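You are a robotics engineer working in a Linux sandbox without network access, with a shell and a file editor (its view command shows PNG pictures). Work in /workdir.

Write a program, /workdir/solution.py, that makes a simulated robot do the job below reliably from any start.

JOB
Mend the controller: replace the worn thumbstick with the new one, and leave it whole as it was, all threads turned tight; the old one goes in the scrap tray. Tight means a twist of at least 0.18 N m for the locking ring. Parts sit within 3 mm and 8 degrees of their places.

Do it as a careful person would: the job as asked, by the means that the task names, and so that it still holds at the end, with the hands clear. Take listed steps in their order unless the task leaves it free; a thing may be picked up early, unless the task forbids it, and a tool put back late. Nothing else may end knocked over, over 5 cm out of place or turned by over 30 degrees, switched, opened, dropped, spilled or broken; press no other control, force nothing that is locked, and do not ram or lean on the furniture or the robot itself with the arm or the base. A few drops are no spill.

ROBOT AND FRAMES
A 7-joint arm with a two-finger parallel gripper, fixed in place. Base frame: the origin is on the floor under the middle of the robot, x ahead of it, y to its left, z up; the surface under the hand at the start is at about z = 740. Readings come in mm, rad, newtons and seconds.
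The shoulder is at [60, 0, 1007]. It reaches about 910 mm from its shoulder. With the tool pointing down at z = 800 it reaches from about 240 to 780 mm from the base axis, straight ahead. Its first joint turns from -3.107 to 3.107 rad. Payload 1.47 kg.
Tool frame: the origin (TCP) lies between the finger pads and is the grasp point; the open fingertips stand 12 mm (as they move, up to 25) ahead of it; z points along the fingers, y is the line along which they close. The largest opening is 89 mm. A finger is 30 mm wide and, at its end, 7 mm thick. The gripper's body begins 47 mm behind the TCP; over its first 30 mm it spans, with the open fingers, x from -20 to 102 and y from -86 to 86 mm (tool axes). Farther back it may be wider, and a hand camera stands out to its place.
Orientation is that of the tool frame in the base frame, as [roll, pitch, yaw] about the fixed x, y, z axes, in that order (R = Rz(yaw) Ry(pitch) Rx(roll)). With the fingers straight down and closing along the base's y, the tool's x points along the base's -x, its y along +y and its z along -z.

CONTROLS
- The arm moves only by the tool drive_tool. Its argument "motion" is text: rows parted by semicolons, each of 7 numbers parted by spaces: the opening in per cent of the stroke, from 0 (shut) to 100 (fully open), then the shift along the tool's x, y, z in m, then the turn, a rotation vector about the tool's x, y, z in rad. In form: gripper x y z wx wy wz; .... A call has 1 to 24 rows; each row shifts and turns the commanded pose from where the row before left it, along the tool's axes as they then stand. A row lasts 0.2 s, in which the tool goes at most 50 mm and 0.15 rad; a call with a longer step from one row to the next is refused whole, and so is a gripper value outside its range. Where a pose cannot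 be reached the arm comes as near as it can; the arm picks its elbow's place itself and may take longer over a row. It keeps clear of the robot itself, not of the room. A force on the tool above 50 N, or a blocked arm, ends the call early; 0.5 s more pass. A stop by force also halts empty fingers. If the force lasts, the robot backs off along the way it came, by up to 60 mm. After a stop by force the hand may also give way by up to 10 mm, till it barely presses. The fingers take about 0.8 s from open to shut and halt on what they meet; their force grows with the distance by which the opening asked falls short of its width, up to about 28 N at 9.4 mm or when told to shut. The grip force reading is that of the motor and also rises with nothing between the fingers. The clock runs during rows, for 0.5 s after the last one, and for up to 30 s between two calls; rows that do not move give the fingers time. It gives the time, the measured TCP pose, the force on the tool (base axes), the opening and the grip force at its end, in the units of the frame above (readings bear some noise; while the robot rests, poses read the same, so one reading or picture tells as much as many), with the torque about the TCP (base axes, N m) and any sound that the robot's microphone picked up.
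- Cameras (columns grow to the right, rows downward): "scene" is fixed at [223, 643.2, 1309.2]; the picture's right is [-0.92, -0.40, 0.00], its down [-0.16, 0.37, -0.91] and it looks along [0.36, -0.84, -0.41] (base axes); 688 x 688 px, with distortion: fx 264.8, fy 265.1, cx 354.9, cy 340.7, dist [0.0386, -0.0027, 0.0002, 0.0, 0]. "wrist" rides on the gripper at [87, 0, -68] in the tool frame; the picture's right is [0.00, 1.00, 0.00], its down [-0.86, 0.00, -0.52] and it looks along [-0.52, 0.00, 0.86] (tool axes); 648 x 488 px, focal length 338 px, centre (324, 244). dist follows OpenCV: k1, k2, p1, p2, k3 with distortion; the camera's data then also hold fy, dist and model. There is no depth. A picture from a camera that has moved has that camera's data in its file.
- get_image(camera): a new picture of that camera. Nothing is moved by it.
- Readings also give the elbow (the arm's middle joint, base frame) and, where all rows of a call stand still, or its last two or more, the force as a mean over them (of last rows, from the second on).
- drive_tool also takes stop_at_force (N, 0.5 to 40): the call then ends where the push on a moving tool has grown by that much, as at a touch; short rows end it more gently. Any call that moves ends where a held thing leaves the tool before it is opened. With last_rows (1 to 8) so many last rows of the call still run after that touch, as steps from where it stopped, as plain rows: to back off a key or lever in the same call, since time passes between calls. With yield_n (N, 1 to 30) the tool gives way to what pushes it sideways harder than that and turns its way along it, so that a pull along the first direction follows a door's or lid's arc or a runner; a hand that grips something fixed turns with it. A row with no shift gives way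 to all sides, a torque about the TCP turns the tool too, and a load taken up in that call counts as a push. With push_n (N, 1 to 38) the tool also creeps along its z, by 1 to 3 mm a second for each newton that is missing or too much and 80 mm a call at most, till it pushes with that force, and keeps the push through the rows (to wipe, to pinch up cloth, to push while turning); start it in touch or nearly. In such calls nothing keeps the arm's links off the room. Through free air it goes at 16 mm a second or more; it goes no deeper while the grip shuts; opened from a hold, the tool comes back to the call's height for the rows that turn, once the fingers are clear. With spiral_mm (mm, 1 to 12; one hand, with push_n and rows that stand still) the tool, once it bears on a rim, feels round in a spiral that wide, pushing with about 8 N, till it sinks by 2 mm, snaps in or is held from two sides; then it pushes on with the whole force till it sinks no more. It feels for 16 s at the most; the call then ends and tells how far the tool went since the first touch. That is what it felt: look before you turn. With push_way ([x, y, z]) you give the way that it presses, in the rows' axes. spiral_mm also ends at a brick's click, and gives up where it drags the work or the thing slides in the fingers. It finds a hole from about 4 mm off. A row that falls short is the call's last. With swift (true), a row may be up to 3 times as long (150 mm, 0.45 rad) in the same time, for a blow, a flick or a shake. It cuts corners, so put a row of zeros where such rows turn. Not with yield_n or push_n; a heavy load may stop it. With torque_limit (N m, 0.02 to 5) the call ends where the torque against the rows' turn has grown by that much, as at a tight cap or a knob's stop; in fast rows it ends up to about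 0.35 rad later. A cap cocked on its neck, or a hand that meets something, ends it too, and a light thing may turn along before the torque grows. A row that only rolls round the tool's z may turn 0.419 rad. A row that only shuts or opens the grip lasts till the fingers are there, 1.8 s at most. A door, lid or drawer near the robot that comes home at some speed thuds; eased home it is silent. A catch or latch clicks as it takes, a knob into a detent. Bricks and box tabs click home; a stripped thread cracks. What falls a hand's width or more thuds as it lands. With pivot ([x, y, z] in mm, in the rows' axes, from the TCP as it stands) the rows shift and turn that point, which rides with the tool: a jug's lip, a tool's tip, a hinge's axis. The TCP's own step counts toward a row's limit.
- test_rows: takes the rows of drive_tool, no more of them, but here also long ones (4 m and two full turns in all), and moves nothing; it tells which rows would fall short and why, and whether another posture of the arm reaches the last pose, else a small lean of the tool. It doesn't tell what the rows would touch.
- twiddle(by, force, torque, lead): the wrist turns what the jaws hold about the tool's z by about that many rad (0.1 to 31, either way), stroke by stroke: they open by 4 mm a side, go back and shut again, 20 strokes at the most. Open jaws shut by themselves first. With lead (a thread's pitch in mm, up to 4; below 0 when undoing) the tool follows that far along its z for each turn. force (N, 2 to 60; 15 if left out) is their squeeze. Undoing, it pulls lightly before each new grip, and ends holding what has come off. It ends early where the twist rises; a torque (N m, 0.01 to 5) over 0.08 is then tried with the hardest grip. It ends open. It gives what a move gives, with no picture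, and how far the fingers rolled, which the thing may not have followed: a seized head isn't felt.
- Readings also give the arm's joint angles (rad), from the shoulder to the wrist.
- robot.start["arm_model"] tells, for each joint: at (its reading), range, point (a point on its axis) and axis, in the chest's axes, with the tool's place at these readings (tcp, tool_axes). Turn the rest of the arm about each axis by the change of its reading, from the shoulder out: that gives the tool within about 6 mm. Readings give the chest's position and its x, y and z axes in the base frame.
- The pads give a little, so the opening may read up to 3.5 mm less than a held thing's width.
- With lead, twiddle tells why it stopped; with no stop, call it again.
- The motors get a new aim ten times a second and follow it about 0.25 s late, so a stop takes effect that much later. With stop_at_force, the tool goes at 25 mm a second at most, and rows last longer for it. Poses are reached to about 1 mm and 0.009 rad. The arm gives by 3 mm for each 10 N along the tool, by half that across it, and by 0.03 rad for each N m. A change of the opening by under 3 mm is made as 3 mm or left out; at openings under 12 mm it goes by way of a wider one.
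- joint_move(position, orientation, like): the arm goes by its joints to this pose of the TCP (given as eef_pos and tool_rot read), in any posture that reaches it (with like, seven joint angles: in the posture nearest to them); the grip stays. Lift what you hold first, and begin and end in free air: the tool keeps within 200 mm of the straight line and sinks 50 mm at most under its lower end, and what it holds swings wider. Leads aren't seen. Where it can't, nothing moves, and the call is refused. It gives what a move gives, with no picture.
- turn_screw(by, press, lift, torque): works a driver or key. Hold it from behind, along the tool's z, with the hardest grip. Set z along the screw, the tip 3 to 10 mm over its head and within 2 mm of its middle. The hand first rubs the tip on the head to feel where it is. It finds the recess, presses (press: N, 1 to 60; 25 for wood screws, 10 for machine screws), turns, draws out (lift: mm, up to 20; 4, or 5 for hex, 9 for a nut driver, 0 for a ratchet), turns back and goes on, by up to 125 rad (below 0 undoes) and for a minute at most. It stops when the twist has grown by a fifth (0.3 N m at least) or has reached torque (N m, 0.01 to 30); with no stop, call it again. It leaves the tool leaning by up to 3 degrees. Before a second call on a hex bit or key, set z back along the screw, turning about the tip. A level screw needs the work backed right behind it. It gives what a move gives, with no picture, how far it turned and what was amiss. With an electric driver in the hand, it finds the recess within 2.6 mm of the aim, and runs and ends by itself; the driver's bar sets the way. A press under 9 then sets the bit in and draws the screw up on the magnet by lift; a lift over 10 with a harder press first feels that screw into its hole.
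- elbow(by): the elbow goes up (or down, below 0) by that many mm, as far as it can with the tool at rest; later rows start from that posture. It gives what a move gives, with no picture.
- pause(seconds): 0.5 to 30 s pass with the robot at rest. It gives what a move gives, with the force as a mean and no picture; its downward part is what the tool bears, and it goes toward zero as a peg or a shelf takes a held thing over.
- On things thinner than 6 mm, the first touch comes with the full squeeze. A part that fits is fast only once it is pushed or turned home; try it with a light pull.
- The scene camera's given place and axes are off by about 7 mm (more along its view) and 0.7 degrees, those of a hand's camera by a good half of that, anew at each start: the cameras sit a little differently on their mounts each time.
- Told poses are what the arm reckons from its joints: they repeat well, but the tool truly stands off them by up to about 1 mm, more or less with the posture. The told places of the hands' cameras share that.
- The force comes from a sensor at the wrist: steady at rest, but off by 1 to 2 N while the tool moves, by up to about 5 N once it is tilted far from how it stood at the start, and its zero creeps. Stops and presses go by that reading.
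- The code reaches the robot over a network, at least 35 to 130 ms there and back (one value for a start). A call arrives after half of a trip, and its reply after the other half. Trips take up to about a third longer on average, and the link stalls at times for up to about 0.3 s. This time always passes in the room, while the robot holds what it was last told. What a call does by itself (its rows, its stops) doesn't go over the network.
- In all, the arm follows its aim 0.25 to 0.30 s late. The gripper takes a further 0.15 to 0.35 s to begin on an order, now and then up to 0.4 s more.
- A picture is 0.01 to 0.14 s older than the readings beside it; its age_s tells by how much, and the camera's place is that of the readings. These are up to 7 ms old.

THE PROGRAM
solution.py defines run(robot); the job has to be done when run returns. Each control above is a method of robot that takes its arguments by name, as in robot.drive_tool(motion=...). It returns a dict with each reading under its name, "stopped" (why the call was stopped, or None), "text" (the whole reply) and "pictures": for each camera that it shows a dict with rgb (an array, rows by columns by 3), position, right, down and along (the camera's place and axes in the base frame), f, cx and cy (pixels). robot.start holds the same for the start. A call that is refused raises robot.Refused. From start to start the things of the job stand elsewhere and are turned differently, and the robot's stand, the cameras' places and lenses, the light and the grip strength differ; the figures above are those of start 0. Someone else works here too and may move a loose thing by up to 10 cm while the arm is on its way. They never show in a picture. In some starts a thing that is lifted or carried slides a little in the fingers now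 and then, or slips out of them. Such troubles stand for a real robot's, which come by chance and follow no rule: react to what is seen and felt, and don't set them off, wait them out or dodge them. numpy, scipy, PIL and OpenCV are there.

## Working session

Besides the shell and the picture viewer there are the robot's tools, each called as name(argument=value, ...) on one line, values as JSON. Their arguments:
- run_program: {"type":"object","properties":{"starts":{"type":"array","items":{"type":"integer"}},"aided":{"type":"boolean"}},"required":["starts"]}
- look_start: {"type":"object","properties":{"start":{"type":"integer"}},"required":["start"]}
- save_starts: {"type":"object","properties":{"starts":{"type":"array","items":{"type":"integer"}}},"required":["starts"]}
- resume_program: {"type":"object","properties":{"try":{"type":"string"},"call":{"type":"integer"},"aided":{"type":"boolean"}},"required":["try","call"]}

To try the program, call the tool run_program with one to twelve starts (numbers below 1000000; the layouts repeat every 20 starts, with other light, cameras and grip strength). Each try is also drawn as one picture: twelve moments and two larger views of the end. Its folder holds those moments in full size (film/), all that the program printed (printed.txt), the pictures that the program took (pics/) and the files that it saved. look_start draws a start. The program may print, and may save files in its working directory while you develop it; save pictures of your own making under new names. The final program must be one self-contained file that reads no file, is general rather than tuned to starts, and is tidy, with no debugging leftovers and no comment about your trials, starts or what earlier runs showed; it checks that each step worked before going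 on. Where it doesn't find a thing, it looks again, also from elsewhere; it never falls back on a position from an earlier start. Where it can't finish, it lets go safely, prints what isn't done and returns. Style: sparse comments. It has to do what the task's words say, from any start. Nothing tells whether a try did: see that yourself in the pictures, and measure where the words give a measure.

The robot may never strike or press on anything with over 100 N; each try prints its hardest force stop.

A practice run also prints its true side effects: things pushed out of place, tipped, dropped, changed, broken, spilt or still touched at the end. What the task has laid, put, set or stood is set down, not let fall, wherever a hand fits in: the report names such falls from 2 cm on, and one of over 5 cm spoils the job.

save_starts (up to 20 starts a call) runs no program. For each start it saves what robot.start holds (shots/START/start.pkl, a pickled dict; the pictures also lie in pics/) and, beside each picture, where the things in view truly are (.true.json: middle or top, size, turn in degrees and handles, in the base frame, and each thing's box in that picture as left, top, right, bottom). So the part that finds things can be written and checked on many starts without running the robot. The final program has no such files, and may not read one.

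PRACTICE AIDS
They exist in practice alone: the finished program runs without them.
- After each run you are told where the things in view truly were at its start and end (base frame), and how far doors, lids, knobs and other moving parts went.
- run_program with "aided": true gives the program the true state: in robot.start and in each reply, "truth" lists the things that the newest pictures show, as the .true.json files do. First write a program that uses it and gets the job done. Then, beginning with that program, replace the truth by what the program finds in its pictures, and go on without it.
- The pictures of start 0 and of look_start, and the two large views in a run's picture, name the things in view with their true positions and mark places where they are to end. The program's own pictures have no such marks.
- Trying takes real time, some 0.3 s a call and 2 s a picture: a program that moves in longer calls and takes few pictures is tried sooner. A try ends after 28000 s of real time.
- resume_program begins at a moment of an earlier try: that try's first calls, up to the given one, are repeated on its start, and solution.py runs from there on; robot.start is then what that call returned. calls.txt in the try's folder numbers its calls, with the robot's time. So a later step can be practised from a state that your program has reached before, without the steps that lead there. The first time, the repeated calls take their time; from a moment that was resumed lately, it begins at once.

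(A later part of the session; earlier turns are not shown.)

```bash
cd /workdir; wc -l src/*.py; cat src/vision.py
```

```text
  679 src/job.py
  478 src/vision.py
 1157 total
from contextlib import suppress
from dataclasses import dataclass, replace
from itertools import product

import cv2
import numpy as np
from scipy.spatial.transform import Rotation

# Lengths are in mm, poses are 4 x 4 matrices.

# ---------------------------------------------------------------- shapes

OPEN, HIDDEN, ORANGE, DARK, WHITE, TAN, BLUE, BLACK, SHELL, GREEN, FRAME, RED = range(12)
COLOUR = np.array([
    [0.72, 0.72, 0.72], [0.0, 0.0, 0.0], [0.95, 0.56, 0.29], [0.36, 0.39, 0.44],
    [1.1, 1.14, 1.2], [0.79, 0.74, 0.61], [0.27, 0.44, 0.78], [0.17, 0.18, 0.19],
    [0.8, 0.84, 0.9], [0.14, 0.28, 0.21], [0.24, 0.25, 0.26], [0.86, 0.29, 0.28]])
COLOURFUL = np.isin(range(12), (ORANGE, TAN, BLUE, GREEN, RED))

# A shape is a list of prisms: (material, bottom, top, outline, hole or None).
# An outline is a circle (x, y, radius) or a rectangle (x, y, half x, half y).
RING = [(ORANGE, 0, 8.5, (0, 0, 28.1), (0, 0, 25.8)),
        (ORANGE, 8.5, 11.45, (0, 0, 28.1), (0, 0, 21.65)),
        (ORANGE, 11.45, 12.35, (0, 0, 27.25), (0, 0, 21.65))]
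PLATE = [(BLACK, -0.05, 0, (0, 0, 18.5), None),
         (DARK, 0, 3.15, (0, 0, 20.5), None),
         (DARK, 3.15, 4.65, (0, 0, 24.3), None),
         (DARK, 4.65, 14.7, (0, 0, 21.2), None),
         (DARK, 14.7, 15.7, (0, 0, 20.4), None),
         (HIDDEN, 14.7, 15.8, (5, 0, 9.6), None),
         (WHITE, 15.7, 17.9, (-12.1, 7.05, 4.05), None),
         (WHITE, 15.7, 17.9, (-12.1, -7.05, 4.05), None)]
NECK = [(HIDDEN, -20, -0.2, (0, 0, 30), None),
        (SHELL, -0.1, 0, (0, 0, 28), (0, 0, 21.5)),
        (SHELL, 0, 7.7, (0, 0, 24.1), (0, 0, 21.75)),
        (GREEN, -0.1, 0, (0, 0, 21.5), None),
        (FRAME, 0, 4.3, (5, 0, 11.65, 11.65), (5, 0, 9.65, 9.65)),
        (HIDDEN, 0, 2, (-13, 7.5, 3.5), None),
        (HIDDEN, 0, 2, (-13, -7.5, 3.5), None)]


def stick_shape(base, cap):
    return [(base, 0, 10.5, (0, 0, 8.9, 8.9), None),
            (cap, 10.5, 21.6, (0, 0, 5.65), None),
            (cap, 21.6, 28.4, (0, 0, 7.8), None),
            (cap, 28.4, 29.2, (0, 0, 7.05), None)]


def shifted(shape, x, z):
    def move(outline):
        return outline and (outline[0] + x, *outline[1:])
    return [(m, lo + z, hi + z, move(outer), move(hole)) for m, lo, hi, outer, hole in shape]


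def tip_ahead(width):
    return float(np.interp(width, [0, 16, 27, 43, 49, 57, 65, 76, 89],
                           [24.2, 25.1, 25.2, 23.8, 23, 21.6, 20, 16.8, 12.2]))


def finger_shape(width):
    tip = tip_ahead(width)
    return [prism for side in (-1, 1) for prism in (
        (HIDDEN, tip - 38, tip + 0.7, (0, side * (width / 2 + 4), 12, 4.3), None),
        (HIDDEN, -60, tip - 19, (0, side * (width / 2 + 20), 16, 14), None))]


# ---------------------------------------------------------------- poses

def pose(position=(0, 0, 0), turn=(0, 0, 0)):
    T = np.eye(4)
    T[:3, :3] = Rotation.from_rotvec(turn).as_matrix()
    T[:3, 3] = position
    return T


def apply(T, points):
    return points @ T[:3, :3].T + T[:3, 3]


def moved(T, shift):
    T = T.copy()
    T[:3, 3] += shift
    return T


def yaw_of(T):
    return np.arctan2(T[1, 0], T[0, 0])


def tilt_of(T):
    return np.degrees(np.arccos(np.clip(T[2, 2], -1, 1)))


inv = np.linalg.inv


# ---------------------------------------------------------------- edge fitting

class View:
    """A wrist picture, scaled so that the table is neutral grey of value 1."""

    def __init__(self, picture, tool, width, grey, mount):
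        self.image = cv2.GaussianBlur(picture['rgb'].astype(np.float32), (0, 0), 0.7) / grey
        self.told = np.eye(4)
        self.told[:3] = np.transpose([picture[k] for k in ('right', 'down', 'along', 'position')])
        self.camera = self.told @ mount
        self.f, self.centre = picture['f'], np.array([picture['cx'], picture['cy']]) - 0.5
        self.tool = tool
        self.screens = [(finger_shape(width), tool)]

    def project(self, points, camera=None):
        q = apply(inv(self.camera if camera is None else camera), points)
        return self.centre + self.f * q[..., :2] / q[..., 2:]

    def rays(self, pixels):
        q = (np.asarray(pixels, float) - self.centre) / self.f
        return np.concatenate([q, np.ones_like(q[..., :1])], -1) @ self.camera[:3, :3].T

    def on_level(self, pixels, z):
        d, eye = self.rays(pixels), self.camera[:3, 3]
        return eye + d * (z - eye[2]) / d[..., 2:]

    def sample(self, pixels):
        return cv2.remap(self.image, pixels.astype(np.float32), None, cv2.INTER_LINEAR,
                         borderMode=cv2.BORDER_REPLICATE)


def slab(origin, d, low, high):
    d = np.where(abs(d) < 1e-9, 1e-9, d)
    a, b = (low - origin) / d, (high - origin) / d
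    return np.minimum(a, b), np.maximum(a, b)


def crossing(eye, d, outline):
    """Where rays enter and leave an endless prism."""
    x, y = eye[0] - outline[0], eye[1] - outline[1]
    if len(outline) == 4:
        a = slab(x, d[:, 0], -outline[2], outline[2])
        b = slab(y, d[:, 1], -outline[3], outline[3])
        return np.maximum(a[0], b[0]), np.minimum(a[1], b[1])
    a = d[:, 0] ** 2 + d[:, 1] ** 2 + 1e-12
    mid = -(x * d[:, 0] + y * d[:, 1]) / a
    gap = mid ** 2 - (x * x + y * y - outline[2] ** 2) / a
    half = np.sign(gap) * np.sqrt(abs(gap))
    return mid - half, mid + half


def materials(view, scene, pixels):
    """The material that each pixel should show."""
    rays = view.rays(pixels)
    depth, label = np.full(len(rays), np.inf), np.full(len(rays), OPEN)
    for shape, T in scene:
        eye, d = apply(inv(T), view.camera[:3, 3]), rays @ T[:3, :3]
        for material, low, high, outline, hole in shape:
            a, b = slab(eye[2], d[:, 2], low, high), crossing(eye, d, outline)
            enter, leave = np.maximum(a[0], b[0]), np.minimum(a[1], b[1])
            if hole:
                c = crossing(eye, d, hole)
                enter = np.where((c[0] < enter) & (enter < c[1]), c[1], enter)
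            hit = (enter < leave) & (enter < depth) & (enter > 0)
            depth[hit], label[hit] = enter[hit], material
    return label


def wire(shape, eye, spacing):
    """Points and tangents along all lines of a shape that may show as edges."""
    points, tangents = [], []

    def line(a, b):
        a, b = np.array(a, float), np.array(b, float)
        n = int(np.linalg.norm(b - a) / spacing)
        points.append(a + (b - a) * (np.arange(n)[:, None] + 0.5) / max(n, 1))
        tangents.append(np.tile((b - a) / np.linalg.norm(b - a), (n, 1)))

    for material, low, high, *outlines in shape:
        for x, y, *size in filter(None, outlines if material != HIDDEN else ()):
            if len(size) == 2:
                posts = [(x + i * size[0], y + j * size[1]) for i, j in ((1, 1), (-1, 1), (-1, -1), (1, -1))]
                for z in (low, high):
                    for k in range(4):
                        line((*posts[k - 1], z), (*posts[k], z))
            else:
                a = np.linspace(0, 2 * np.pi, int(2 * np.pi * size[0] / spacing), endpoint=False)
                for z in (low, high):
                    points.append(np.c_[x + size[0] * np.cos(a), y + size[0] * np.sin(a), 0 * a + z])
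                    tangents.append(np.c_[-np.sin(a), np.cos(a), 0 * a])
                facing = np.arctan2(eye[1] - y, eye[0] - x)
                aside = np.arccos(min(1, size[0] / (np.hypot(eye[0] - x, eye[1] - y) + 1e-9)))
                posts = [(x + size[0] * np.cos(facing + s), y + size[0] * np.sin(facing + s))
                         for s in (-aside, aside)]
            for post in posts:
                line((*post, low), (*post, high))
    return np.vstack(points), np.vstack(tangents)


def edges(shape, T, view, spacing=1.0):
    """Visible borders between materials: points, picture normals and colour weights."""
    points, tangents = wire(shape, apply(inv(T), view.camera[:3, 3]), spacing)
    pixels = view.project(apply(T, points))
    along = view.project(apply(T, points + 0.1 * tangents)) - pixels
    normals = along[:, ::-1] * [1, -1] / (np.linalg.norm(along, axis=1)[:, None] + 1e-9)
    probes = np.vstack([pixels + s * normals for s in (-2, -0.03, 0.03, 2)])
    far_a, a, b, far_b = materials(view, [(shape, T)] + view.screens, probes).reshape(4, -1)
    size = np.array(view.image.shape[1::-1])
    keep = ((a != b) & (a == far_a) & (b == far_b) & (a != HIDDEN) & (b != HIDDEN)
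            & (pixels > 4).all(1) & (pixels < size - 5).all(1))
    a, b = a[keep], b[keep]
    step = COLOUR[b] - COLOUR[a]
    weights = step - (0.85 * (COLOURFUL[a] | COLOURFUL[b]) * step.mean(1))[:, None]
    weights /= (weights * step).sum(1, keepdims=True)
    return points[keep], normals[keep], weights


def contrast(view, pixels, normals, weights, half):
    """The colour step across each edge, as a share of the expected step."""
    step = view.sample(pixels + half * normals) - view.sample(pixels - half * normals)
    return (step * weights).sum(-1)


def search(shape, T, view, shifts):
    """The best of the given shifts of a pose, with its score from 0 to 1."""
    points, normals, weights = edges(shape, T, view, 2.0)
    if len(points) < 8:
        return 0.0, T
    pixels = view.project(apply(T, points) + shifts[:, None])
    scores = np.clip(contrast(view, pixels, normals, weights, 2.0) / 0.6, -0.3, 1).mean(1)
    return scores.max(), moved(T, shifts[scores.argmax()])


def match(shape, T, view, reach):
    """Pairs edge points with the edges near them; also gives how many were looked for."""
    points, normals, weights = edges(shape, T, view)
    if not len(points):
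        return points, normals, normals, 0
    pixels = view.project(apply(T, points))
    steps = np.arange(-reach - 0.5, reach + 0.6, 0.5)
    c = contrast(view, pixels + steps[:, None, None] * normals, normals, weights, 1.0)
    peaks = (c[1:-1] >= c[:-2]) & (c[1:-1] > c[2:]) & (c[1:-1] > 0.1)
    rank = peaks * np.minimum(c[1:-1], 0.5) / (1 + (steps[1:-1, None] / reach) ** 2)
    k, i = rank.argmax(0) + 1, np.arange(len(points))
    left, mid, right = c[k - 1, i], c[k, i], c[k + 1, i]
    offset = steps[k] + 0.25 * (right - left) / np.maximum(2 * mid - left - right, 1e-6)
    found = peaks.any(0)
    return points[found], normals[found], (pixels + offset[:, None] * normals)[found], len(points)


def solve(residual, x, spread, scale):
    """Robust least squares, with a prior of the given spread about zero."""
    for _ in range(4):
        r = residual(x * spread)
        J = np.transpose([(residual((x + 1e-3 * e) * spread) - r) / 1e-3 for e in np.eye(len(x))])
        JW = J.T / (1 + (r / scale) ** 2) ** 2
        x = x - np.linalg.solve(JW @ J + np.eye(len(x)), JW @ r + x)
    return x


def misfit(view, T, pairs, camera=None):
    points, normals, seen, _ = pairs
    return ((view.project(apply(T, points), camera) - seen) * normals).sum(1)


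def fit(shape, guess, views, spread):
    """Refines a pose; gives the share of the edges that agree with it, and the pose."""
    def unpack(v):
        return pose(guess[:3, 3] + v[:3], v[3:]) @ moved(guess, -guess[:3, 3])

    x, spread = np.zeros(6), np.array(spread)
    for reach in (5, 4, 3, 2, 2):
        pairs = [(view, match(shape, unpack(x * spread), view, reach)) for view in views]
        x = solve(lambda v: np.concatenate([misfit(view, unpack(v), p) for view, p in pairs]), x, spread, reach / 2)
    T = unpack(x * spread)
    return min(np.sum(abs(misfit(view, T, p)) < 1) / max(30, p[3]) for view, p in pairs), T


def grid(first, second, reach, step):
    ticks = np.arange(-reach, reach + 0.1, step)
    return (ticks[:, None, None] * first + ticks[:, None] * second).reshape(-1, 3)


def best_fit(shape, guesses, view, shifts, spread, tries=3):
    found = sorted((search(shape, T, view, shifts) for T in guesses), key=lambda f: -f[0])
    fits = [fit(shape, T, [view], spread) for score, T in found[:tries] if score > 0.2]
    return max(fits, key=lambda f: f[0], default=(0.0, None))


def keep_depth(T, before, view, point):
    """One picture tells little along the line of sight: a pose that has hardly moved keeps its distance."""
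    sight = apply(before, point) - view.camera[:3, 3]
    shift = apply(T, point) - apply(before, point)
    along = sight * (shift @ sight) / (sight @ sight)
    return moved(T, -along) if np.linalg.norm(along) < 5 and np.linalg.norm(shift - along) < 3 else T


def settle(T, view, levels):
    """Slides an upright pose along the line of sight onto the level that it nearly stands on."""
    rise = min((level - T[2, 3] for level in levels), key=lambda rise: abs(rise - 0.4))
    sight = apply(T, 10 * Z) - view.camera[:3, 3]
    return moved(T, sight * rise / sight[2]) if abs(rise) < 2.6 and tilt_of(T) < 4 else T


def calibrate(shape, sightings, level):
    """The camera's true place on the hand, from views of one upright thing at a known level."""
    pairs = [match(shape, T, view, 2) for view, T in sightings]
    x, y = np.mean([T[:2, 3] for _, T in sightings], 0)
    start = pose([x, y, level], [0, 0, yaw_of(sightings[-1][1])])
    spread = np.array([5, 5, 8, 0.007, 0.007, 0.007, 10, 10, 0.1])

    def unpack(v):
        return pose(v[:3], v[3:6]), start @ pose([v[6], v[7], 0], [0, 0, v[8]])

    def residual(v):
        mount, T = unpack(v)
        return np.concatenate([misfit(view, T, p, view.told @ mount) for (view, _), p in zip(sightings, pairs)])

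    x = np.zeros(9)
    for scale in (100, 5, 1):
        x = solve(residual, x, spread, scale)
    return (*unpack(x * spread), np.median(abs(residual(x * spread))))


# ---------------------------------------------------------------- finding things

TRAY_FLOOR = 4.0
CELL = 2.0
FLOOR_PLAN = np.stack(np.meshgrid(np.arange(100, 1000, CELL), np.arange(-700, 700, CELL), indexing='ij'), -1)
X, Y, Z = np.eye(3)


def from_above(view, z):
    """The picture laid on the floor plan at that height, black where nothing is seen."""
    points = np.dstack([FLOOR_PLAN, np.full(FLOOR_PLAN.shape[:2], z)])
    pixels = view.project(points)
    ahead = (points - view.camera[:3, 3]) @ view.camera[:3, 2] > 1
    seen = ahead & (pixels > 0).all(-1) & (pixels < view.image.shape[1::-1]).all(-1)
    return view.sample(np.where(seen[..., None], pixels, 0)) * seen[..., None]


def tint(colour):
    """Red over green and green over blue, as logarithms."""
    return -np.diff(np.log(colour + 0.1), axis=-1)


def looks_like(colour, material, strictness=0.0):
    own, light = tint(COLOUR[material]), colour.mean(-1) / COLOUR[material].mean()
    if not COLOURFUL[material]:
        return (np.linalg.norm(tint(colour) - own, axis=-1) < 0.085) & (light > 0.3) & (light < 1.9 - 0.8 * strictness)
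    along, aside = np.moveaxis(tint(colour) @ [[own[0], -own[1]], [own[1], own[0]]] / (own @ own), -1, 0)
    return (along > 0.42 + 0.45 * strictness) & (along < 1.8) & (abs(aside) < 0.1 + 0.3 * along)


def outlines(mask):
    contours = cv2.findContours(mask.astype(np.uint8), cv2.RETR_LIST, cv2.CHAIN_APPROX_SIMPLE)[0]
    return [FLOOR_PLAN[c[:, 0, 1], c[:, 0, 0]].astype(np.float32) for c in contours]


def spots(part, view, level):
    """Middles of the patches that have about the part's colours and size."""
    plan, found = from_above(view, level + part.height / 2), []
    main = FLOOR_PLAN[looks_like(plan, part.colours[0])]
    for material, strictness in product(part.colours, (0, 0.5, 1)):
        share = cv2.GaussianBlur(looks_like(plan, material, strictness).astype(np.float32), (0, 0), 1)
        for outline in outlines(share > 0.4):
            middle, radius = cv2.minEnclosingCircle(outline)
            if (0.25 < radius / part.size < 1.2 and all(np.hypot(*(middle - f)) > 6 for f in found)
                    and np.sum(np.hypot(*(main - middle).T) < part.size) * CELL ** 2 > 0.1 * part.size ** 2):
                found.append(np.array(middle))
    return found


def coloured_as(part, T, view):
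    """Whether the picture shows the part's main colour where it should."""
    ticks = np.linspace(-1, 1, 31) * (0.6 * part.size + 12)
    across = (ticks[:, None, None] * view.camera[:3, 0] + ticks[:, None] * view.camera[:3, 1]).reshape(-1, 3)
    pixels = view.project(apply(T, Z * part.height / 2) + across)
    own = materials(view, [(part.shape, T)] + view.screens, pixels) == part.colours[0]
    return own.sum() > 5 and looks_like(view.sample(pixels[None, own]), part.colours[0]).mean() > 0.3


def fit_at(part, view, point):
    """The best of the ways in which the part could lie near the point."""
    return best_fit(part.shape, [moved(T, point) for T in part.rests], view, grid(X, Y, 13.5, 1.5),
                    [5, 5, 4, 0.03, 0.03, 0.2])


def find(part, view, level, near=(0, 0), radius=np.inf):
    """Poses of the part on about that level, the likeliest first."""
    found = [fit_at(part, view, [*p, level]) for p in spots(part, view, level) if np.hypot(*(p - near[:2])) < radius]
    return sorted(((q, T) for q, T in found if q > AGREE and coloured_as(part, T, view)), key=lambda f: -f[0])


def confirm(part, T, first, second):
    """How well a pose found in one view holds in another, and the pose that suits both."""
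    sight = T[:3, 3] - first.camera[:3, 3]
    score, T = search(part.shape, T, second, np.arange(-20, 21)[:, None] * sight / np.linalg.norm(sight))
    if score < 0.2:
        return 0.0, T
    _, T = fit(part.shape, T, [first, second], [4, 4, 4, 0.15, 0.15, 0.2])
    return min(fit(part.shape, T, [view], [0.3] * 3 + [0.005] * 3)[0] * coloured_as(part, T, view)
               for view in (first, second)), T


def find_tray(view, table):
    """The shape and pose of the red tray's floor, if the tray is in full view."""
    tints = tint(from_above(view, table + 18))
    for outline in outlines((tints[..., 0] > 0.45) & (tints[..., 1] < 0.3)):
        middle, size, angle = cv2.minAreaRect(outline)
        if 75 < min(size) < 125 and 95 < max(size) < 150:
            return ([(RED, -3, -1, (0, 0, size[0] / 2, size[1] / 2), None)],
                    pose([*middle, table + TRAY_FLOOR], np.radians(angle) * Z))
    return None


def bare_table(view, table):
    plan = from_above(view, table)
    light = cv2.GaussianBlur(plan.mean(-1), (0, 0), 1)
    rough = cv2.morphologyEx(np.log(light + 0.1), cv2.MORPH_GRADIENT, np.ones((3, 3)))
    plain = (abs(tint(plan)) < 0.1).all(-1) & (light > 0.5) & (rough < 0.08)
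    _, labels, stats, _ = cv2.connectedComponentsWithStats(plain.astype(np.uint8), connectivity=4)
    return plain & (labels == stats[:, cv2.CC_STAT_AREA][1:].argmax() + 1 if plain.any() else plain)


# ---------------------------------------------------------------- the parts

AGREE = 0.5


def turns(step, span=360):
    return [pose(turn=np.radians(a) * Z) for a in range(0, span, step)]


@dataclass(eq=False)
class Part:
    name: str
    shape: list
    colours: tuple
    size: float
    height: float
    rests: list                 # the ways in which it can lie on a level
    width: float = 0.0          # between the pads
    waist: float = 0.0          # height at which it is gripped
    bite: float = 0.0           # how far the fingertips reach past the waist
    entry: float = 0.0          # height over its place from which it may touch
    place: tuple = (0, 0, 0)    # on the controller, from the middle of the circuit board
    period: float = 0.0         # of its symmetry; 0 if it is round
    side_grips: tuple = ()      # when it lies: height on its axis, swing, slide, width
    pose: np.ndarray = None

    @property
    def middle(self):
        return Z * max(top for _, _, top, _, _ in self.shape) / 2

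    def tumbled(self):
        """The same part, to be sought at any tilt."""
        tilted = [pose(Z * self.height / 2, np.radians(tilt) * Y) @ pose(-self.middle)
                  for tilt in (25, 55, 90, 125, 155)]
        return replace(self, rests=self.rests + [T @ U for T in turns(30) for U in tilted])


def make_stick(name, base, cap):
    lying = pose([-12, 0, 9], np.radians(92) * Y)
    side_grips = [(25, 0, 0, 15.6), (3, 0, 0, 17.8)] + [(14.6, np.pi / 2, slide, 29.2) for slide in (0, 8, -8)]
    return Part(name, stick_shape(base, cap), (base, cap), 22, 18, turns(15, 90) + [T @ lying for T in turns(15)],
                width=15.6, waist=25, bite=10, entry=7, place=(5, 0, 0.4), period=np.pi / 2, side_grips=side_grips)


def make_parts():
    ring = Part('locking ring', RING, (ORANGE,), 57, 12, [pose(), pose([0, 0, 12.35], np.pi * X)],
                width=56, waist=6, bite=3.3, entry=12, place=(0, 0, 1))
    plate = Part('face plate', PLATE, (DARK,), 46, 20, turns(15) + [pose([0, 0, 17], np.pi * X)],
                 width=42.3, waist=11, bite=3.8, entry=26, place=(0, 0, 5), period=2 * np.pi)
    new = make_stick('new thumbstick', BLUE, BLACK)
    worn = make_stick('worn thumbstick', TAN, TAN)
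    whole = Part('controller', assembly([worn, plate, ring]), (ORANGE,), 57, 16, turns(15))
    return ring, plate, new, worn, whole


def assembly(parts):
    return NECK + [prism for part in parts for prism in shifted(part.shape, part.place[0], part.place[2])]
```

```bash
cd /workdir; cat src/job.py
```

```text
# ---------------------------------------------------------------- the arm

SHOULDER = np.array([60.0, 0.0])
UPRIGHT_REACH = 708
LEANS = -0.45, 1.22
ASIDE = 1.5     # from the bearing: a hand that leans far must point sideways, or the wrist meets the table


class Stuck(Exception):
    pass


class Dropped(Exception):
    pass


def wrap(angle, period=2 * np.pi):
    return (angle + period / 2) % period - period / 2 if period else 0.0


def bearing(point):
    return np.arctan2(point[1] - SHOULDER[1], point[0] - SHOULDER[0])


def reach_of(T):
    return np.linalg.norm(T[:2, 3] - SHOULDER)


def hand(position, heading, lean=0.0):
    """A tool pose with the fingers down and the camera on the heading's side, raised by the lean."""
    return pose(position, heading * Z) @ pose(turn=np.pi * X) @ pose(turn=lean * Y)


def heading_of(tool):
    """Counted so that going from one heading to another never winds the wrist past its stop."""
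    ahead = bearing(tool[:3, 3])
    return ahead + wrap(np.arctan2(tool[0, 1], -tool[1, 1]) - ahead)


def turn_between(A, B):
    return Rotation.from_matrix(A[:3, :3].T @ B[:3, :3]).as_rotvec()


def distance(A, B):
    return np.linalg.norm(A[:3, 3] - B[:3, 3])


class Arm:
    def __init__(self, robot):
        self.robot, self.opening, self.holding = robot, 100.0, False
        self.read(robot.start)
        self.aim = self.tool

    def read(self, reply):
        self.tool = pose(reply['eef_pos'], Rotation.from_euler('xyz', reply['tool_rot']).as_rotvec())
        self.width, self.twist = reply['gripper_width'], reply['ft_torque'][2]
        self.force = np.array(reply.get('mean force', reply['ft_force']))
        self.wrist_over = abs(reply['joint angles'][4]) > 1.6

    def drive(self, rows, **options):
        motion = '; '.join(' '.join(f'{v:.4f}' for v in (self.opening, *row)) for row in rows)
        reply = self.robot.drive_tool(motion=motion, **options)
        self.read(reply)
        if reply['stopped']:
            self.aim = self.tool
        if self.holding and self.width < 8:
            self.holding = False
            raise Dropped
        if reply['stopped'] and not options:
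            raise Stuck('the arm was stopped on its way')
        return bool(reply['stopped'])

    def go(self, goal, step=30.0, turn=0.135, rest=0, **options):
        """Moves in a straight line; tells whether one of the given stops ended the move."""
        start, rows = self.aim, []
        swing = heading_of(goal) - heading_of(start)
        lean = turn_between(pose(turn=swing * Z) @ start, goal)
        count = int(max(distance(start, goal) / step, (abs(swing) + np.linalg.norm(lean)) / turn)) + 1
        for share in np.arange(1, count + 1) / count:
            T = pose(turn=share * swing * Z) @ start @ pose(turn=share * lean)
            T[:3, 3] = start[:3, 3] + share * (goal[:3, 3] - start[:3, 3])
            row = np.round([*apply(inv(self.aim), T[:3, 3]) / 1000, *turn_between(self.aim, T)], 4)
            self.aim = self.aim @ pose(1000 * row[:3], row[3:])
            rows.append(row)
        rows += [np.zeros(6)] * rest
        stopped = any(self.drive(rows[i:i + 24], **options) for i in range(0, len(rows), 24))
        if distance(self.tool, self.aim) > 5:
            self.aim = self.tool
        return stopped

    def creep(self, goal, force=3.0, step=1.5):
        """Goes on from where the tool truly is, which takes out the joints' play; tells whether it touched."""
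        self.aim, before = self.tool, self.force
        return self.go(goal, step=step, stop_at_force=force) or self.force[2] - before[2] > force

    def set_width(self, width):
        self.opening = min(100.0, width / 0.888)

    def grip(self, width):
        self.set_width(width)
        self.holding = False
        self.drive([np.zeros(6)])

    def unfold(self, goal):
        ahead = bearing(goal[:3, 3])
        try:
            self.read(self.robot.joint_move(
                position=goal[:3, 3].tolist(), orientation=Rotation.from_matrix(goal[:3, :3]).as_euler('xyz').tolist(),
                like=[float(ahead), 0.3, 0.0, 1.5, 0.0, 1.2, float(ahead - heading_of(goal))]))
            self.aim = goal if distance(self.tool, goal) < 3 else self.tool
        except self.robot.Refused:
            self.go(goal)


# ---------------------------------------------------------------- the job

BOARD_HEIGHT = 30.0
PITCH = 2.0
STROKE = np.radians([-50, 70])
TIGHT = 0.33
BACK = pose([0, 0, -50])


class Job:
    def __init__(self, robot):
        self.robot, self.arm = robot, Arm(robot)
        self.ring, self.plate, self.new, self.worn, self.whole = make_parts()
        self.stack = [self.worn, self.plate, self.ring]
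        self.table, self.heading = 740.0, np.pi / 2
        self.mount, self.grey = np.eye(4), None
        self.seat = self.tray = self.held = self.in_hand = None
        self.bare = np.zeros(FLOOR_PLAN.shape[:2], bool)

    # ------------------------------------------------------------ looking

    def look(self):
        picture = self.robot.get_image(camera='wrist')['pictures']['wrist']
        if self.grey is None:
            self.grey = np.median(picture['rgb'][:300, 100:-100].reshape(-1, 3), 0).astype(np.float32)
        return View(picture, self.arm.tool, self.arm.width, self.grey, self.mount)

    def travel(self, goal):
        """Goes to a pose by way of a height at which hand and load clear everything."""
        def raised(T):
            return moved(T, Z * max(0.0, self.table + 112 - T[2, 3]))

        def upright(T):
            return raised(hand(T[:3, 3], heading_of(T)) if tilt_of(T) < 140 else T)

        def follow(*poses):
            for T in poses:
                if distance(T, arm.aim) > 0.5 or np.linalg.norm(turn_between(T, arm.aim)) > 0.01:
                    arm.go(T)

        arm = self.arm
        follow(raised(arm.aim), upright(arm.aim))
        if arm.wrist_over:
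            arm.go(self.lookout(bearing(arm.aim[:3, 3]), 430))
            arm.unfold(arm.aim)
        follow(upright(goal), raised(goal), goal)

    def lookout(self, angle, radius=540):
        position = SHOULDER + radius * np.array([np.cos(angle), np.sin(angle)])
        return hand([*position, self.table + 290], angle + np.radians(85))

    def tour(self, first=None):
        """Pictures of the whole table from high up, beginning near the given point."""
        angles = np.radians([48, 36, 22, 6, -10, -26, -42, 62])
        if first is not None:
            angles = sorted(angles, key=lambda a: abs(a - bearing(first) - 0.1))
        for radius in (540, 430):
            for angle in angles:
                self.travel(self.lookout(angle, radius))
                yield self.look()

    def survey(self):
        self.arm.unfold(self.lookout(np.radians(48)))
        levels = {self.whole: self.table + BOARD_HEIGHT, self.new: self.table + TRAY_FLOOR}
        sightings = {part: [] for part in levels}
        for view in self.tour():
            self.bare |= bare_table(view, self.table)
            for part, level in levels.items():
                if part.pose is None:
                    part.pose = seen_before(find(part, view, level), sightings[part])
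            if self.tray is None:
                self.tray = find_tray(view, self.table)
            missing = [part.name for part in levels if part.pose is None] + ['scrap tray'] * (self.tray is None)
            if not missing:
                break
        else:
            raise Stuck('could not find the ' + ' or the '.join(missing))
        self.seat = self.whole.pose
        aside = bearing(self.seat[:3, 3]) + np.radians(80)
        self.heading = aside + wrap(yaw_of(self.seat) - aside, np.pi / 2)

    def touch_table(self):
        self.arm.set_width(0)
        tool = hand(self.free_spot() + Z * tip_ahead(0), self.heading)
        self.travel(moved(tool, 22 * Z))
        if not self.arm.creep(moved(tool, -14 * Z), 2.5):
            raise Stuck('did not feel the table')
        self.table = self.arm.tool[2, 3] - tip_ahead(0)

    def calibrate(self):
        """Finds how the camera truly sits, by looking at the controller from several sides."""
        self.arm.set_width(89)
        level, sightings = self.table + BOARD_HEIGHT, []
        for swing, height in ((0, 115), (STROKE[0], 85), (STROKE[1], 85), (0, 80)):
            self.travel(hand([*self.seat[:2, 3], level + height], self.heading + swing))
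            view = self.look()
            found = find(self.whole, view, self.seat[2, 3], self.seat[:3, 3], 60)
            if found:
                self.seat = found[0][1]
                sightings.append((view, self.seat))
        if len(sightings) < 3:
            raise Stuck('could not see the controller from close by')
        self.mount, seat, error = calibrate(self.whole.shape, sightings, level)
        self.set_seat(seat)
        if error > 0.8:
            raise Stuck('the views of the controller do not agree')

    def set_seat(self, seat):
        self.seat = seat
        for part in self.stack:
            part.pose = seat @ pose(part.place)

    def see_controller(self, view):
        """Updates the controller's pose, as it has some play in its cradle."""
        quality, T = best_fit(assembly(self.stack), [self.seat], view, grid(X, Y, 4, 1),
                              [2, 2, 0.1, 0.001, 0.001, 0.03])
        if quality > 0.35:
            self.set_seat(pose([*T[:2, 3], self.seat[2, 3]], yaw_of(T) * Z))
        return quality > 0.35

    def see(self, part, view):
        """Updates the part's pose if it shows about where it was."""
        if part in self.stack:
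            return self.see_controller(view)
        view.screens += [(assembly(self.stack), self.seat), self.tray]
        fits = [best_fit(part.shape, [part.pose], view, grid(X, Y, 13.5, 1.5), [4, 4, 3, 0.02, 0.02, 0.1])]
        x, y, z = apply(part.pose, part.middle)
        if fits[0][0] < 0.9 and z < self.table + 30:
            fits.append(fit_at(part, view, [x, y, self.table + 1]))
        quality, T = max(fits, key=lambda f: f[0])
        if quality > AGREE and coloured_as(part, T, view):
            part.pose = T
            return True
        return False

    def search_views(self, point):
        """Pictures from all round the point, then of the whole table."""
        self.arm.set_width(89)
        for swing in (0, 1.1, -0.9):
            self.travel(hand([*within(point[:2], 620), self.table + 190], self.heading + swing) @ pose(40 * X))
            yield self.look()
        yield from self.tour(point)

    def hunt(self, part):
        """Finds a part that is not where it was; two views have to agree on it."""
        sightings, quality, sure = [], AGREE, 0.65 if COLOURFUL[part.colours[0]] else 0.8
        for view in self.search_views(part.pose[:3, 3]):
            if part in self.stack:
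                if self.see_controller(view):
                    return
                continue
            view.screens += [(assembly(self.stack), self.seat), self.tray]
            for q, T in (confirm(part, T, earlier, view) for earlier, T in sightings):
                if q > quality and 280 < reach_of(T) < 830:
                    quality, part.pose = q, T
            if quality > sure:
                return
            sightings += [(view, T) for level in (1, 17, 33)
                          for _, T in find(part.tumbled(), view, self.table + level, view.tool[:3, 3], 250)]
        if quality == AGREE:
            raise Stuck(f'could not find the {part.name}')

    def see_in_hand(self, view):
        """Updates the pose of the held part in the hand."""
        part, spread, before = self.held, [3, 3, 3, 0.05, 0.05, 0.05], view.tool @ self.in_hand
        x, _, z = view.tool[:3, :3].T
        quality, T = best_fit(part.shape, [before], view, grid(x, z, 2, 1), spread)
        if quality < 0.75:
            waist = apply(self.in_hand, part.waist * Z)
            swung = [view.tool @ pose(waist, a * Y) @ moved(self.in_hand, -waist) for a in np.linspace(-0.9, 0.9, 13)]
            rival, U = best_fit(part.shape, swung, view, grid(x, z, 18, 1.5), spread, 5)
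            if rival > max(0.65, quality + 0.15) and coloured_as(part, U, view):
                quality, T = rival, U
        if quality > AGREE:
            self.in_hand = inv(view.tool) @ keep_depth(T, before, view, Z * part.height / 2)
        view.screens.append((part.shape, view.tool @ self.in_hand))
        return quality > AGREE

    def see_tray(self):
        """A picture from over the scrap tray, which is sought anew if it has been moved."""
        for _ in range(3):
            place = self.tray[1][:3, 3]
            self.travel(hand([*within(place[:2], 690), self.table + 155], self.heading) @ pose(-25 * X))
            view = self.look()
            close = find_tray(view, self.table)
            tray = close or next(filter(None, (find_tray(v, self.table) for v in self.tour(place))), None)
            self.tray = tray or self.tray
            if close:
                return view
        raise Stuck('could not find the scrap tray')

    def free_spot(self, wanted=70):
        """Bare table near the controller, on the robot's side of it."""
        free = self.bare.copy()
        for part in (self.ring, self.plate, self.new, self.worn):
            if part.pose is not None and part is not self.held:
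                free &= np.linalg.norm(FLOOR_PLAN - part.pose[:2, 3], axis=-1) > part.size / 2
        free &= np.linalg.norm(FLOOR_PLAN - self.tray[1][:2, 3], axis=-1) > 65
        room = CELL * cv2.distanceTransform(free.astype(np.uint8), cv2.DIST_L2, 5)
        reach = np.linalg.norm(FLOOR_PLAN - SHOULDER, axis=-1)
        cost = np.linalg.norm(FLOOR_PLAN - self.seat[:2, 3], axis=-1) + 10 * np.maximum(0, wanted - room)
        cost[(reach < 340) | (reach > min(600, reach_of(self.seat) - 50)) | (room < 45)] = np.inf
        if np.isinf(cost.min()):
            raise Stuck('found no free place on the table')
        return np.append(FLOOR_PLAN.reshape(-1, 2)[cost.argmin()], self.table)

    # ------------------------------------------------------------ taking and putting

    def grips(self, part):
        """Tool poses that could take the part as it lies, each with the width between the pads, the best first."""
        T, ahead = part.pose, bearing(part.pose[:3, 3])
        lying, far = 12 < tilt_of(T) < 168, reach_of(T @ pose(Z * part.waist)) > UPRIGHT_REACH
        if lying:
            heading = np.arctan2(T[1, 2], T[0, 2])
        else:
            heading = ahead if far else self.heading + np.clip(wrap(yaw_of(T) - yaw_of(self.seat), part.period), -0.9, 1.1)
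        ways = [(part.waist, swing, 0, part.width) for swing in np.radians([0, 90, -45, 45])]
        for height, swing, slide, width in part.side_grips if part.side_grips and tilt_of(T) > 50 else ways:
            off = np.clip(wrap(heading + swing - ahead, np.pi if far else 2 * np.pi), -2.9, 2.9)
            if far and abs(off) > 0.8:
                continue
< truncated lines 338-341 >
...12 * np.sin(lean) - tips[2, 3])
            yield moved(tips, lift * (Z + tips[:3, 2] * [2, 2, 0])) @ pose(-Z * tip_ahead(width)), width

    def pick(self, part):
        def grip():
            choices = list(self.grips(part))
            return choices[max(0, misses - 1) % len(choices)]

        arm, misses = self.arm, 0
        for _ in range(12):
            before, (tool, width) = part.pose, grip()
            arm.set_width(width + 16)
            self.travel(tool @ BACK)
            if not self.see(part, self.look()):
                self.hunt(part)
            if part is self.ring and distance(part.pose, self.target(part)) < 7 and tilt_of(part.pose) < 20:
                self.stack.append(part)
                return self.unscrew(0)
            if distance(part.pose, before) > 15:
                misses = 0
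                continue
            tool, width = grip()
            if distance(tool @ BACK, arm.tool) > 15 or np.linalg.norm(turn_between(tool, arm.tool)) > 0.2:
                continue
            if self.reach_down(tool) and self.close_on(part, width):
                if part in self.stack:
                    self.stack.remove(part)
                return
            misses += 1
            arm.go(arm.aim @ BACK)
        raise Stuck(f'could not take the {part.name}')

    def reach_down(self, tool):
        """Tells whether the open fingers got deep enough."""
        self.arm.go(tool @ pose(-32 * Z))
        if any(self.arm.creep(tool @ pose(-gap * Z), 4, 2.5) for gap in (10, 0)):
            self.arm.go(self.arm.aim @ pose(-Z))
        return distance(self.arm.tool, tool) < 6

    def close_on(self, part, width):
        arm, before, view = self.arm, part.pose, self.look()
        if self.see(part, view) and distance(part.pose, before) > 6:
            return False
        part.pose = settle(part.pose, view, [self.table, self.table + TRAY_FLOOR * (part is self.new)])
        arm.grip(0)
        if not -3 < arm.width - width < 7:
            arm.grip(width + 16)
            return False
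        self.hold(part)
        return True

    def hold(self, part):
        self.held, self.in_hand, self.arm.holding = part, inv(self.arm.tool) @ part.pose, True
        self.in_hand[1, 3] -= apply(self.in_hand, part.middle)[1]

    def release(self):
        part, arm = self.held, self.arm
        part.pose, self.held = arm.tool @ self.in_hand, None
        arm.grip(arm.width + 14)
        arm.go(arm.aim @ BACK, step=15)

    def tool_for(self, target):
        """The tool pose that brings the held part to the target, as near the usual heading as it allows."""
        tool = target @ inv(self.in_hand)
        off = wrap(heading_of(tool) - self.heading)
        return target @ pose(turn=Z * (wrap(off, self.held.period) - off)) @ inv(self.in_hand)

    def grip_error(self):
        """Where the held part's waist is from where the fingers should have it."""
        part = self.held
        return apply(self.in_hand, part.waist * Z) + Z * (part.bite - tip_ahead(part.width))

    def lean_to_stand(self):
        """The hand's lean that brings the held part nearest to upright; none if this grip cannot stand it up."""
        x, y, z = self.in_hand[:3, 2]
        lean = wrap(np.arctan2(x, -z) - 1.3) + 1.3
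        if lean < -0.6 or abs(y) > 0.5 or abs(self.grip_error()[0]) > 15 or (self.held is self.worn and lean > 0.6):
            return 0.0
        return np.clip(lean, *LEANS)

    def stance(self, point):
        """The tool pose that rests the held part on the point."""
        part, ahead, lean = self.held, bearing(point), self.lean_to_stand()
        if lean > 0.7:
            heading = ahead + ASIDE
        elif abs(lean) > 0.2:
            heading = np.clip(heading_of(self.arm.aim), ahead - 0.7, ahead + 0.7)
        else:
            heading = heading_of(self.tool_for(pose(point, yaw_of(self.seat) * Z)))
            heading = np.clip(self.heading + np.clip(wrap(heading - self.heading), -0.9, 1.1), ahead, ahead + 2.8)
        tool = hand((0, 0, 0), heading, lean)
        body = apply(tool @ self.in_hand, wire(part.shape, X, 3.0)[0])
        return moved(tool, point - np.array([*body.mean(0)[:2], body[:, 2].min()]))

    def set_down(self, point):
        arm = self.arm
        self.travel(moved(self.stance(point), 35 * Z))
        if self.held is not self.worn:
            self.see_in_hand(self.look())
        tool = self.stance(point)
        arm.go(moved(tool, 22 * Z))
        if not arm.creep(moved(tool, -13 * Z)):
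            raise Stuck(f'felt no support under the {self.held.name}')
        self.release()

    def turn_over(self, point):
        """Presses an upturned part flat under a hand that leans back, then stands it on its rim and trips it."""
        arm, part, heading = self.arm, self.held, bearing(point) + ASIDE
        for lean, height in zip(LEANS, (2, 15)):
            tool = hand(point + height * Z, heading, lean) @ pose(Z * (part.bite - tip_ahead(part.width)))
            self.travel(moved(tool, 35 * Z))
            arm.creep(tool, 7)
        back = -hand(point, heading)[:3, 0]
        arm.go(moved(arm.aim, 20 * back - 6 * Z), step=2)
        self.release()
        part.pose = pose(point + 35 * back)

    def park(self, part):
        if self.in_hand[2, 2] > 0.6:
            self.turn_over(self.free_spot(120))
        else:
            self.set_down(self.free_spot(120 if self.lean_to_stand() > 0.7 else 70))
        return self.see(part, self.look()) and part.pose[2, 3] < self.table + 14 and tilt_of(part.pose) < 30

    def scrap(self, part):
        self.see_tray()
        self.set_down(self.tray[1][:3, 3])
        return self.is_scrapped()

    def is_scrapped(self):
        self.arm.set_width(89)
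        view, ((floor,), T) = self.see_tray(), self.tray
        return any(np.all(abs(apply(inv(T), np.r_[p, 0])[:2]) + 6 < floor[3][2:])
                   for p in spots(self.worn, view, T[2, 3]))

    def well_held(self):
        (x, _, z), tool = self.grip_error(), self.tool_for(self.target(self.held))
        return abs(x) < 7 and z > -3.5 and tilt_of(tool) > 172 and -1.0 < heading_of(tool) - self.heading < 1.2

    def target(self, part):
        """Where the part comes to rest when put on; the ring rests on the start of its thread."""
        return self.seat @ pose(part.place) @ pose(Z * 2 * PITCH * (part is self.ring))

    def insert(self, part):
        """Puts the held part on the controller, or on the table if it has to be taken afresh."""
        if self.well_held() and self.see_both():
            self.travel(self.hover())
            for doubt in (1.0, 1.5, 2.0):
                if not (self.see_in_hand(self.look()) and self.well_held()):
                    break
                if self.feel_in(doubt):
                    self.release()
                    return self.is_seated(part, self.target(part))
                self.arm.go(self.hover(), step=10)
        self.park(part)
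        return False

    def see_both(self):
        """Looks at the controller past the held part; tells whether that part is still well held."""
        for back, swing in ((35, 0), (50, -0.5), (50, 0.6)):
            self.travel(hand([*self.seat[:2, 3], self.table + 114], self.heading + swing) @ pose(-back * X))
            view = self.look()
            seen = self.see_in_hand(view)
            if self.see_controller(view) and seen:
                return self.well_held()
        return False

    def hover(self):
        return moved(self.tool_for(self.target(self.held)), Z * (self.held.entry + 9))

    def feel_in(self, doubt):
        """Lowers the held part; where it catches, lifts it a little and tries the likeliest spot left."""
        arm, part = self.arm, self.held
        tool, offsets = self.tool_for(self.target(part)), grid(X, Y, 4, 0.25)
        chance, gaps = np.exp(-0.5 * np.sum(offsets ** 2, 1) / doubt ** 2), (part.entry + 3, part.entry / 2 + 3)
        for _ in range(5):
            for gap in (*gaps, -3):
                if arm.creep(moved(tool, offsets[chance.argmax()] + Z * gap), step=1.0):
                    break
            miss = arm.tool[:3, 3] - tool[:3, 3]
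            if miss[2] < 1.5:
                return True
            chance *= 1 - 0.85 * np.exp(-np.sum((offsets - miss)[:, :2] ** 2, 1) / 1.6)
            gaps = miss[2] + 3.5, miss[2] + 1.5
        return False

    def is_seated(self, part, target):
        view = self.look()
        view.screens.append((assembly([p for p in self.stack if p is not part]), self.seat))
        guess = target @ pose(turn=Z * wrap(yaw_of(part.pose) - yaw_of(target), part.period))
        quality, T = best_fit(part.shape, [moved(guess, Z * z) for z in (0, 3, 6)], view, grid(X, Y, 4, 1),
                              [2, 2, 3, 0.03, 0.03, 0.05])
        if quality < AGREE:
            return False
        part.pose, off = T, inv(target) @ T
        if np.hypot(*off[:2, 3]) > 4.5 or abs(off[2, 3]) > 2 or tilt_of(off) > 5:
            return False
        if part not in self.stack:
            self.stack.append(part)
        return True

    def handle(self, part, deliver):
        """Takes the part and delivers it, anew if it slips out or does not end up right."""
        for _ in range(9):
            try:
                if self.held is not part:
                    self.pick(part)
                if deliver(part):
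                    return
            except Dropped:
                part.pose, self.held = pose([*self.arm.tool[:2, 3], self.table]), None
                self.hunt(part)
        raise Stuck(f'could not put the {part.name} in its place')

    def take_out(self):
        """If the worn thumbstick goes astray once it is out, mending goes on and it is sought again at the end."""
        try:
            self.handle(self.worn, self.scrap)
        except Stuck:
            if self.worn in self.stack or self.held:
                raise

    # ------------------------------------------------------------ the thread

    def take_ring(self, swing):
        """Shuts the fingers on the ring where it sits, just clear of the controller's handle."""
        arm = self.arm
        tool = hand([*self.seat[:2, 3], self.seat[2, 3] + 6.6 + tip_ahead(self.ring.width)], self.heading + swing)
        if distance(arm.aim, tool) > 10:
            arm.set_width(self.ring.width + 14)
            self.travel(moved(tool, 30 * Z))
            if any(arm.creep(moved(tool, Z * gap), 5, 2.5) for gap in (10, 0)):
                raise Stuck('could not reach the locking ring')
            arm.aim = arm.tool
        else:
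            arm.grip(self.ring.width + 12)
            arm.go(tool)
        free = arm.force[2], arm.twist
        arm.grip(0)
        if abs(arm.width - self.ring.width) > 3:
            raise Stuck('the fingers missed the locking ring')
        return tool, *free

    def unscrew(self, least_strokes=7):
        arm, swing = self.arm, STROKE[1] - STROKE[0]
        for stroke in range(1, 16):
            tool, free_force, _ = self.take_ring(STROKE[0])
            tool = tool @ pose(-Z * PITCH * swing / (2 * np.pi), -Z * swing)
            arm.go(tool)
            if stroke < least_strokes:
                continue
            self.ring.pose = self.target(self.ring)
            self.hold(self.ring)
            arm.go(moved(tool, 5 * Z), step=1.5, rest=4)
            if free_force - arm.force[2] < 0.7:
                self.stack.remove(self.ring)
                return
            arm.go(tool, step=1.5)
            self.held = None
        raise Stuck('the locking ring does not come off')

    def screw_on(self):
        arm, swing = self.arm, STROKE[1] - STROKE[0]
        for _ in range(12):
            tool, _, _ = self.take_ring(STROKE[1])
            tool = tool @ pose(Z * (0.4 + PITCH * swing / (2 * np.pi)), Z * swing)
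            if arm.go(tool, turn=0.09, torque_limit=0.15):
                return True
        return False

    def tighten(self):
        """Turns in small steps until the ring resists with enough twist."""
        arm = self.arm
        tool, _, free_twist = self.take_ring(0.5)
        twists = []
        while len(twists) < 45 and max(twists, default=0) < TIGHT:
            arm.go(tool @ pose(turn=Z * 0.02 * (len(twists) + 1)), rest=2)
            twists.append(arm.twist - free_twist)
        return max(twists) > 0.75 * TIGHT

    def lock(self):
        for _ in range(3):
            self.handle(self.ring, self.insert)
            tight = self.screw_on() and self.tighten()
            self.arm.grip(self.ring.width + 14)
            self.arm.go(self.arm.aim @ BACK, step=15)
            if self.is_seated(self.ring, self.seat @ pose(self.ring.place)) and tight:
                return
            self.unscrew()
            self.handle(self.ring, self.park)
        raise Stuck('the locking ring does not turn tight')

    # ------------------------------------------------------------ all of it

    def steps(self):
        return [('find everything', self.survey),
                ('feel the table', self.touch_table),
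                ('measure the controller', self.calibrate),
                ('unscrew the locking ring', self.unscrew),
                ('lay the locking ring aside', lambda: self.handle(self.ring, self.park)),
                ('take off the face plate', lambda: self.handle(self.plate, self.park)),
                ('take out the worn thumbstick', self.take_out),
                ('fit the new thumbstick', lambda: self.handle(self.new, self.insert)),
                ('put the face plate back', lambda: self.handle(self.plate, self.insert)),
                ('screw the locking ring tight', self.lock),
                ('leave the worn thumbstick in the scrap tray', lambda: self.is_scrapped() or self.handle(self.worn, self.scrap))]

    def withdraw(self):
        """Sets down whatever is held and takes the hand clear."""
        if self.held is not None:
            with suppress(Stuck, Dropped, self.robot.Refused):
                self.park(self.held)
        with suppress(Stuck, self.robot.Refused):
            self.arm.grip(self.arm.width + 14)
            self.travel(self.lookout(bearing(self.arm.tool[:3, 3]), 450))


def seen_before(found, sightings):
    """The pose that two views agree on, if any; printed pictures of parts shift between views."""
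    agreed = [(q + r, T) for q, T in found for r, U in sightings if np.hypot(*(T - U)[:2, 3]) < 14]
    sightings += found
    return max(agreed, key=lambda f: f[0], default=(0, None))[1]


def within(point, radius):
    return SHOULDER + (point - SHOULDER) * min(1.0, radius / np.linalg.norm(point - SHOULDER))


def run(robot):
    job = Job(robot)
    steps = job.steps()
    try:
        while steps:
            steps[0][1]()
            steps.pop(0)
        print('The controller is mended.')
    except (Stuck, Dropped, robot.Refused) as trouble:
        print(f'Stopped: {trouble}. Not done: ' + '; '.join(name for name, _ in steps) + '.')
    job.withdraw()
```

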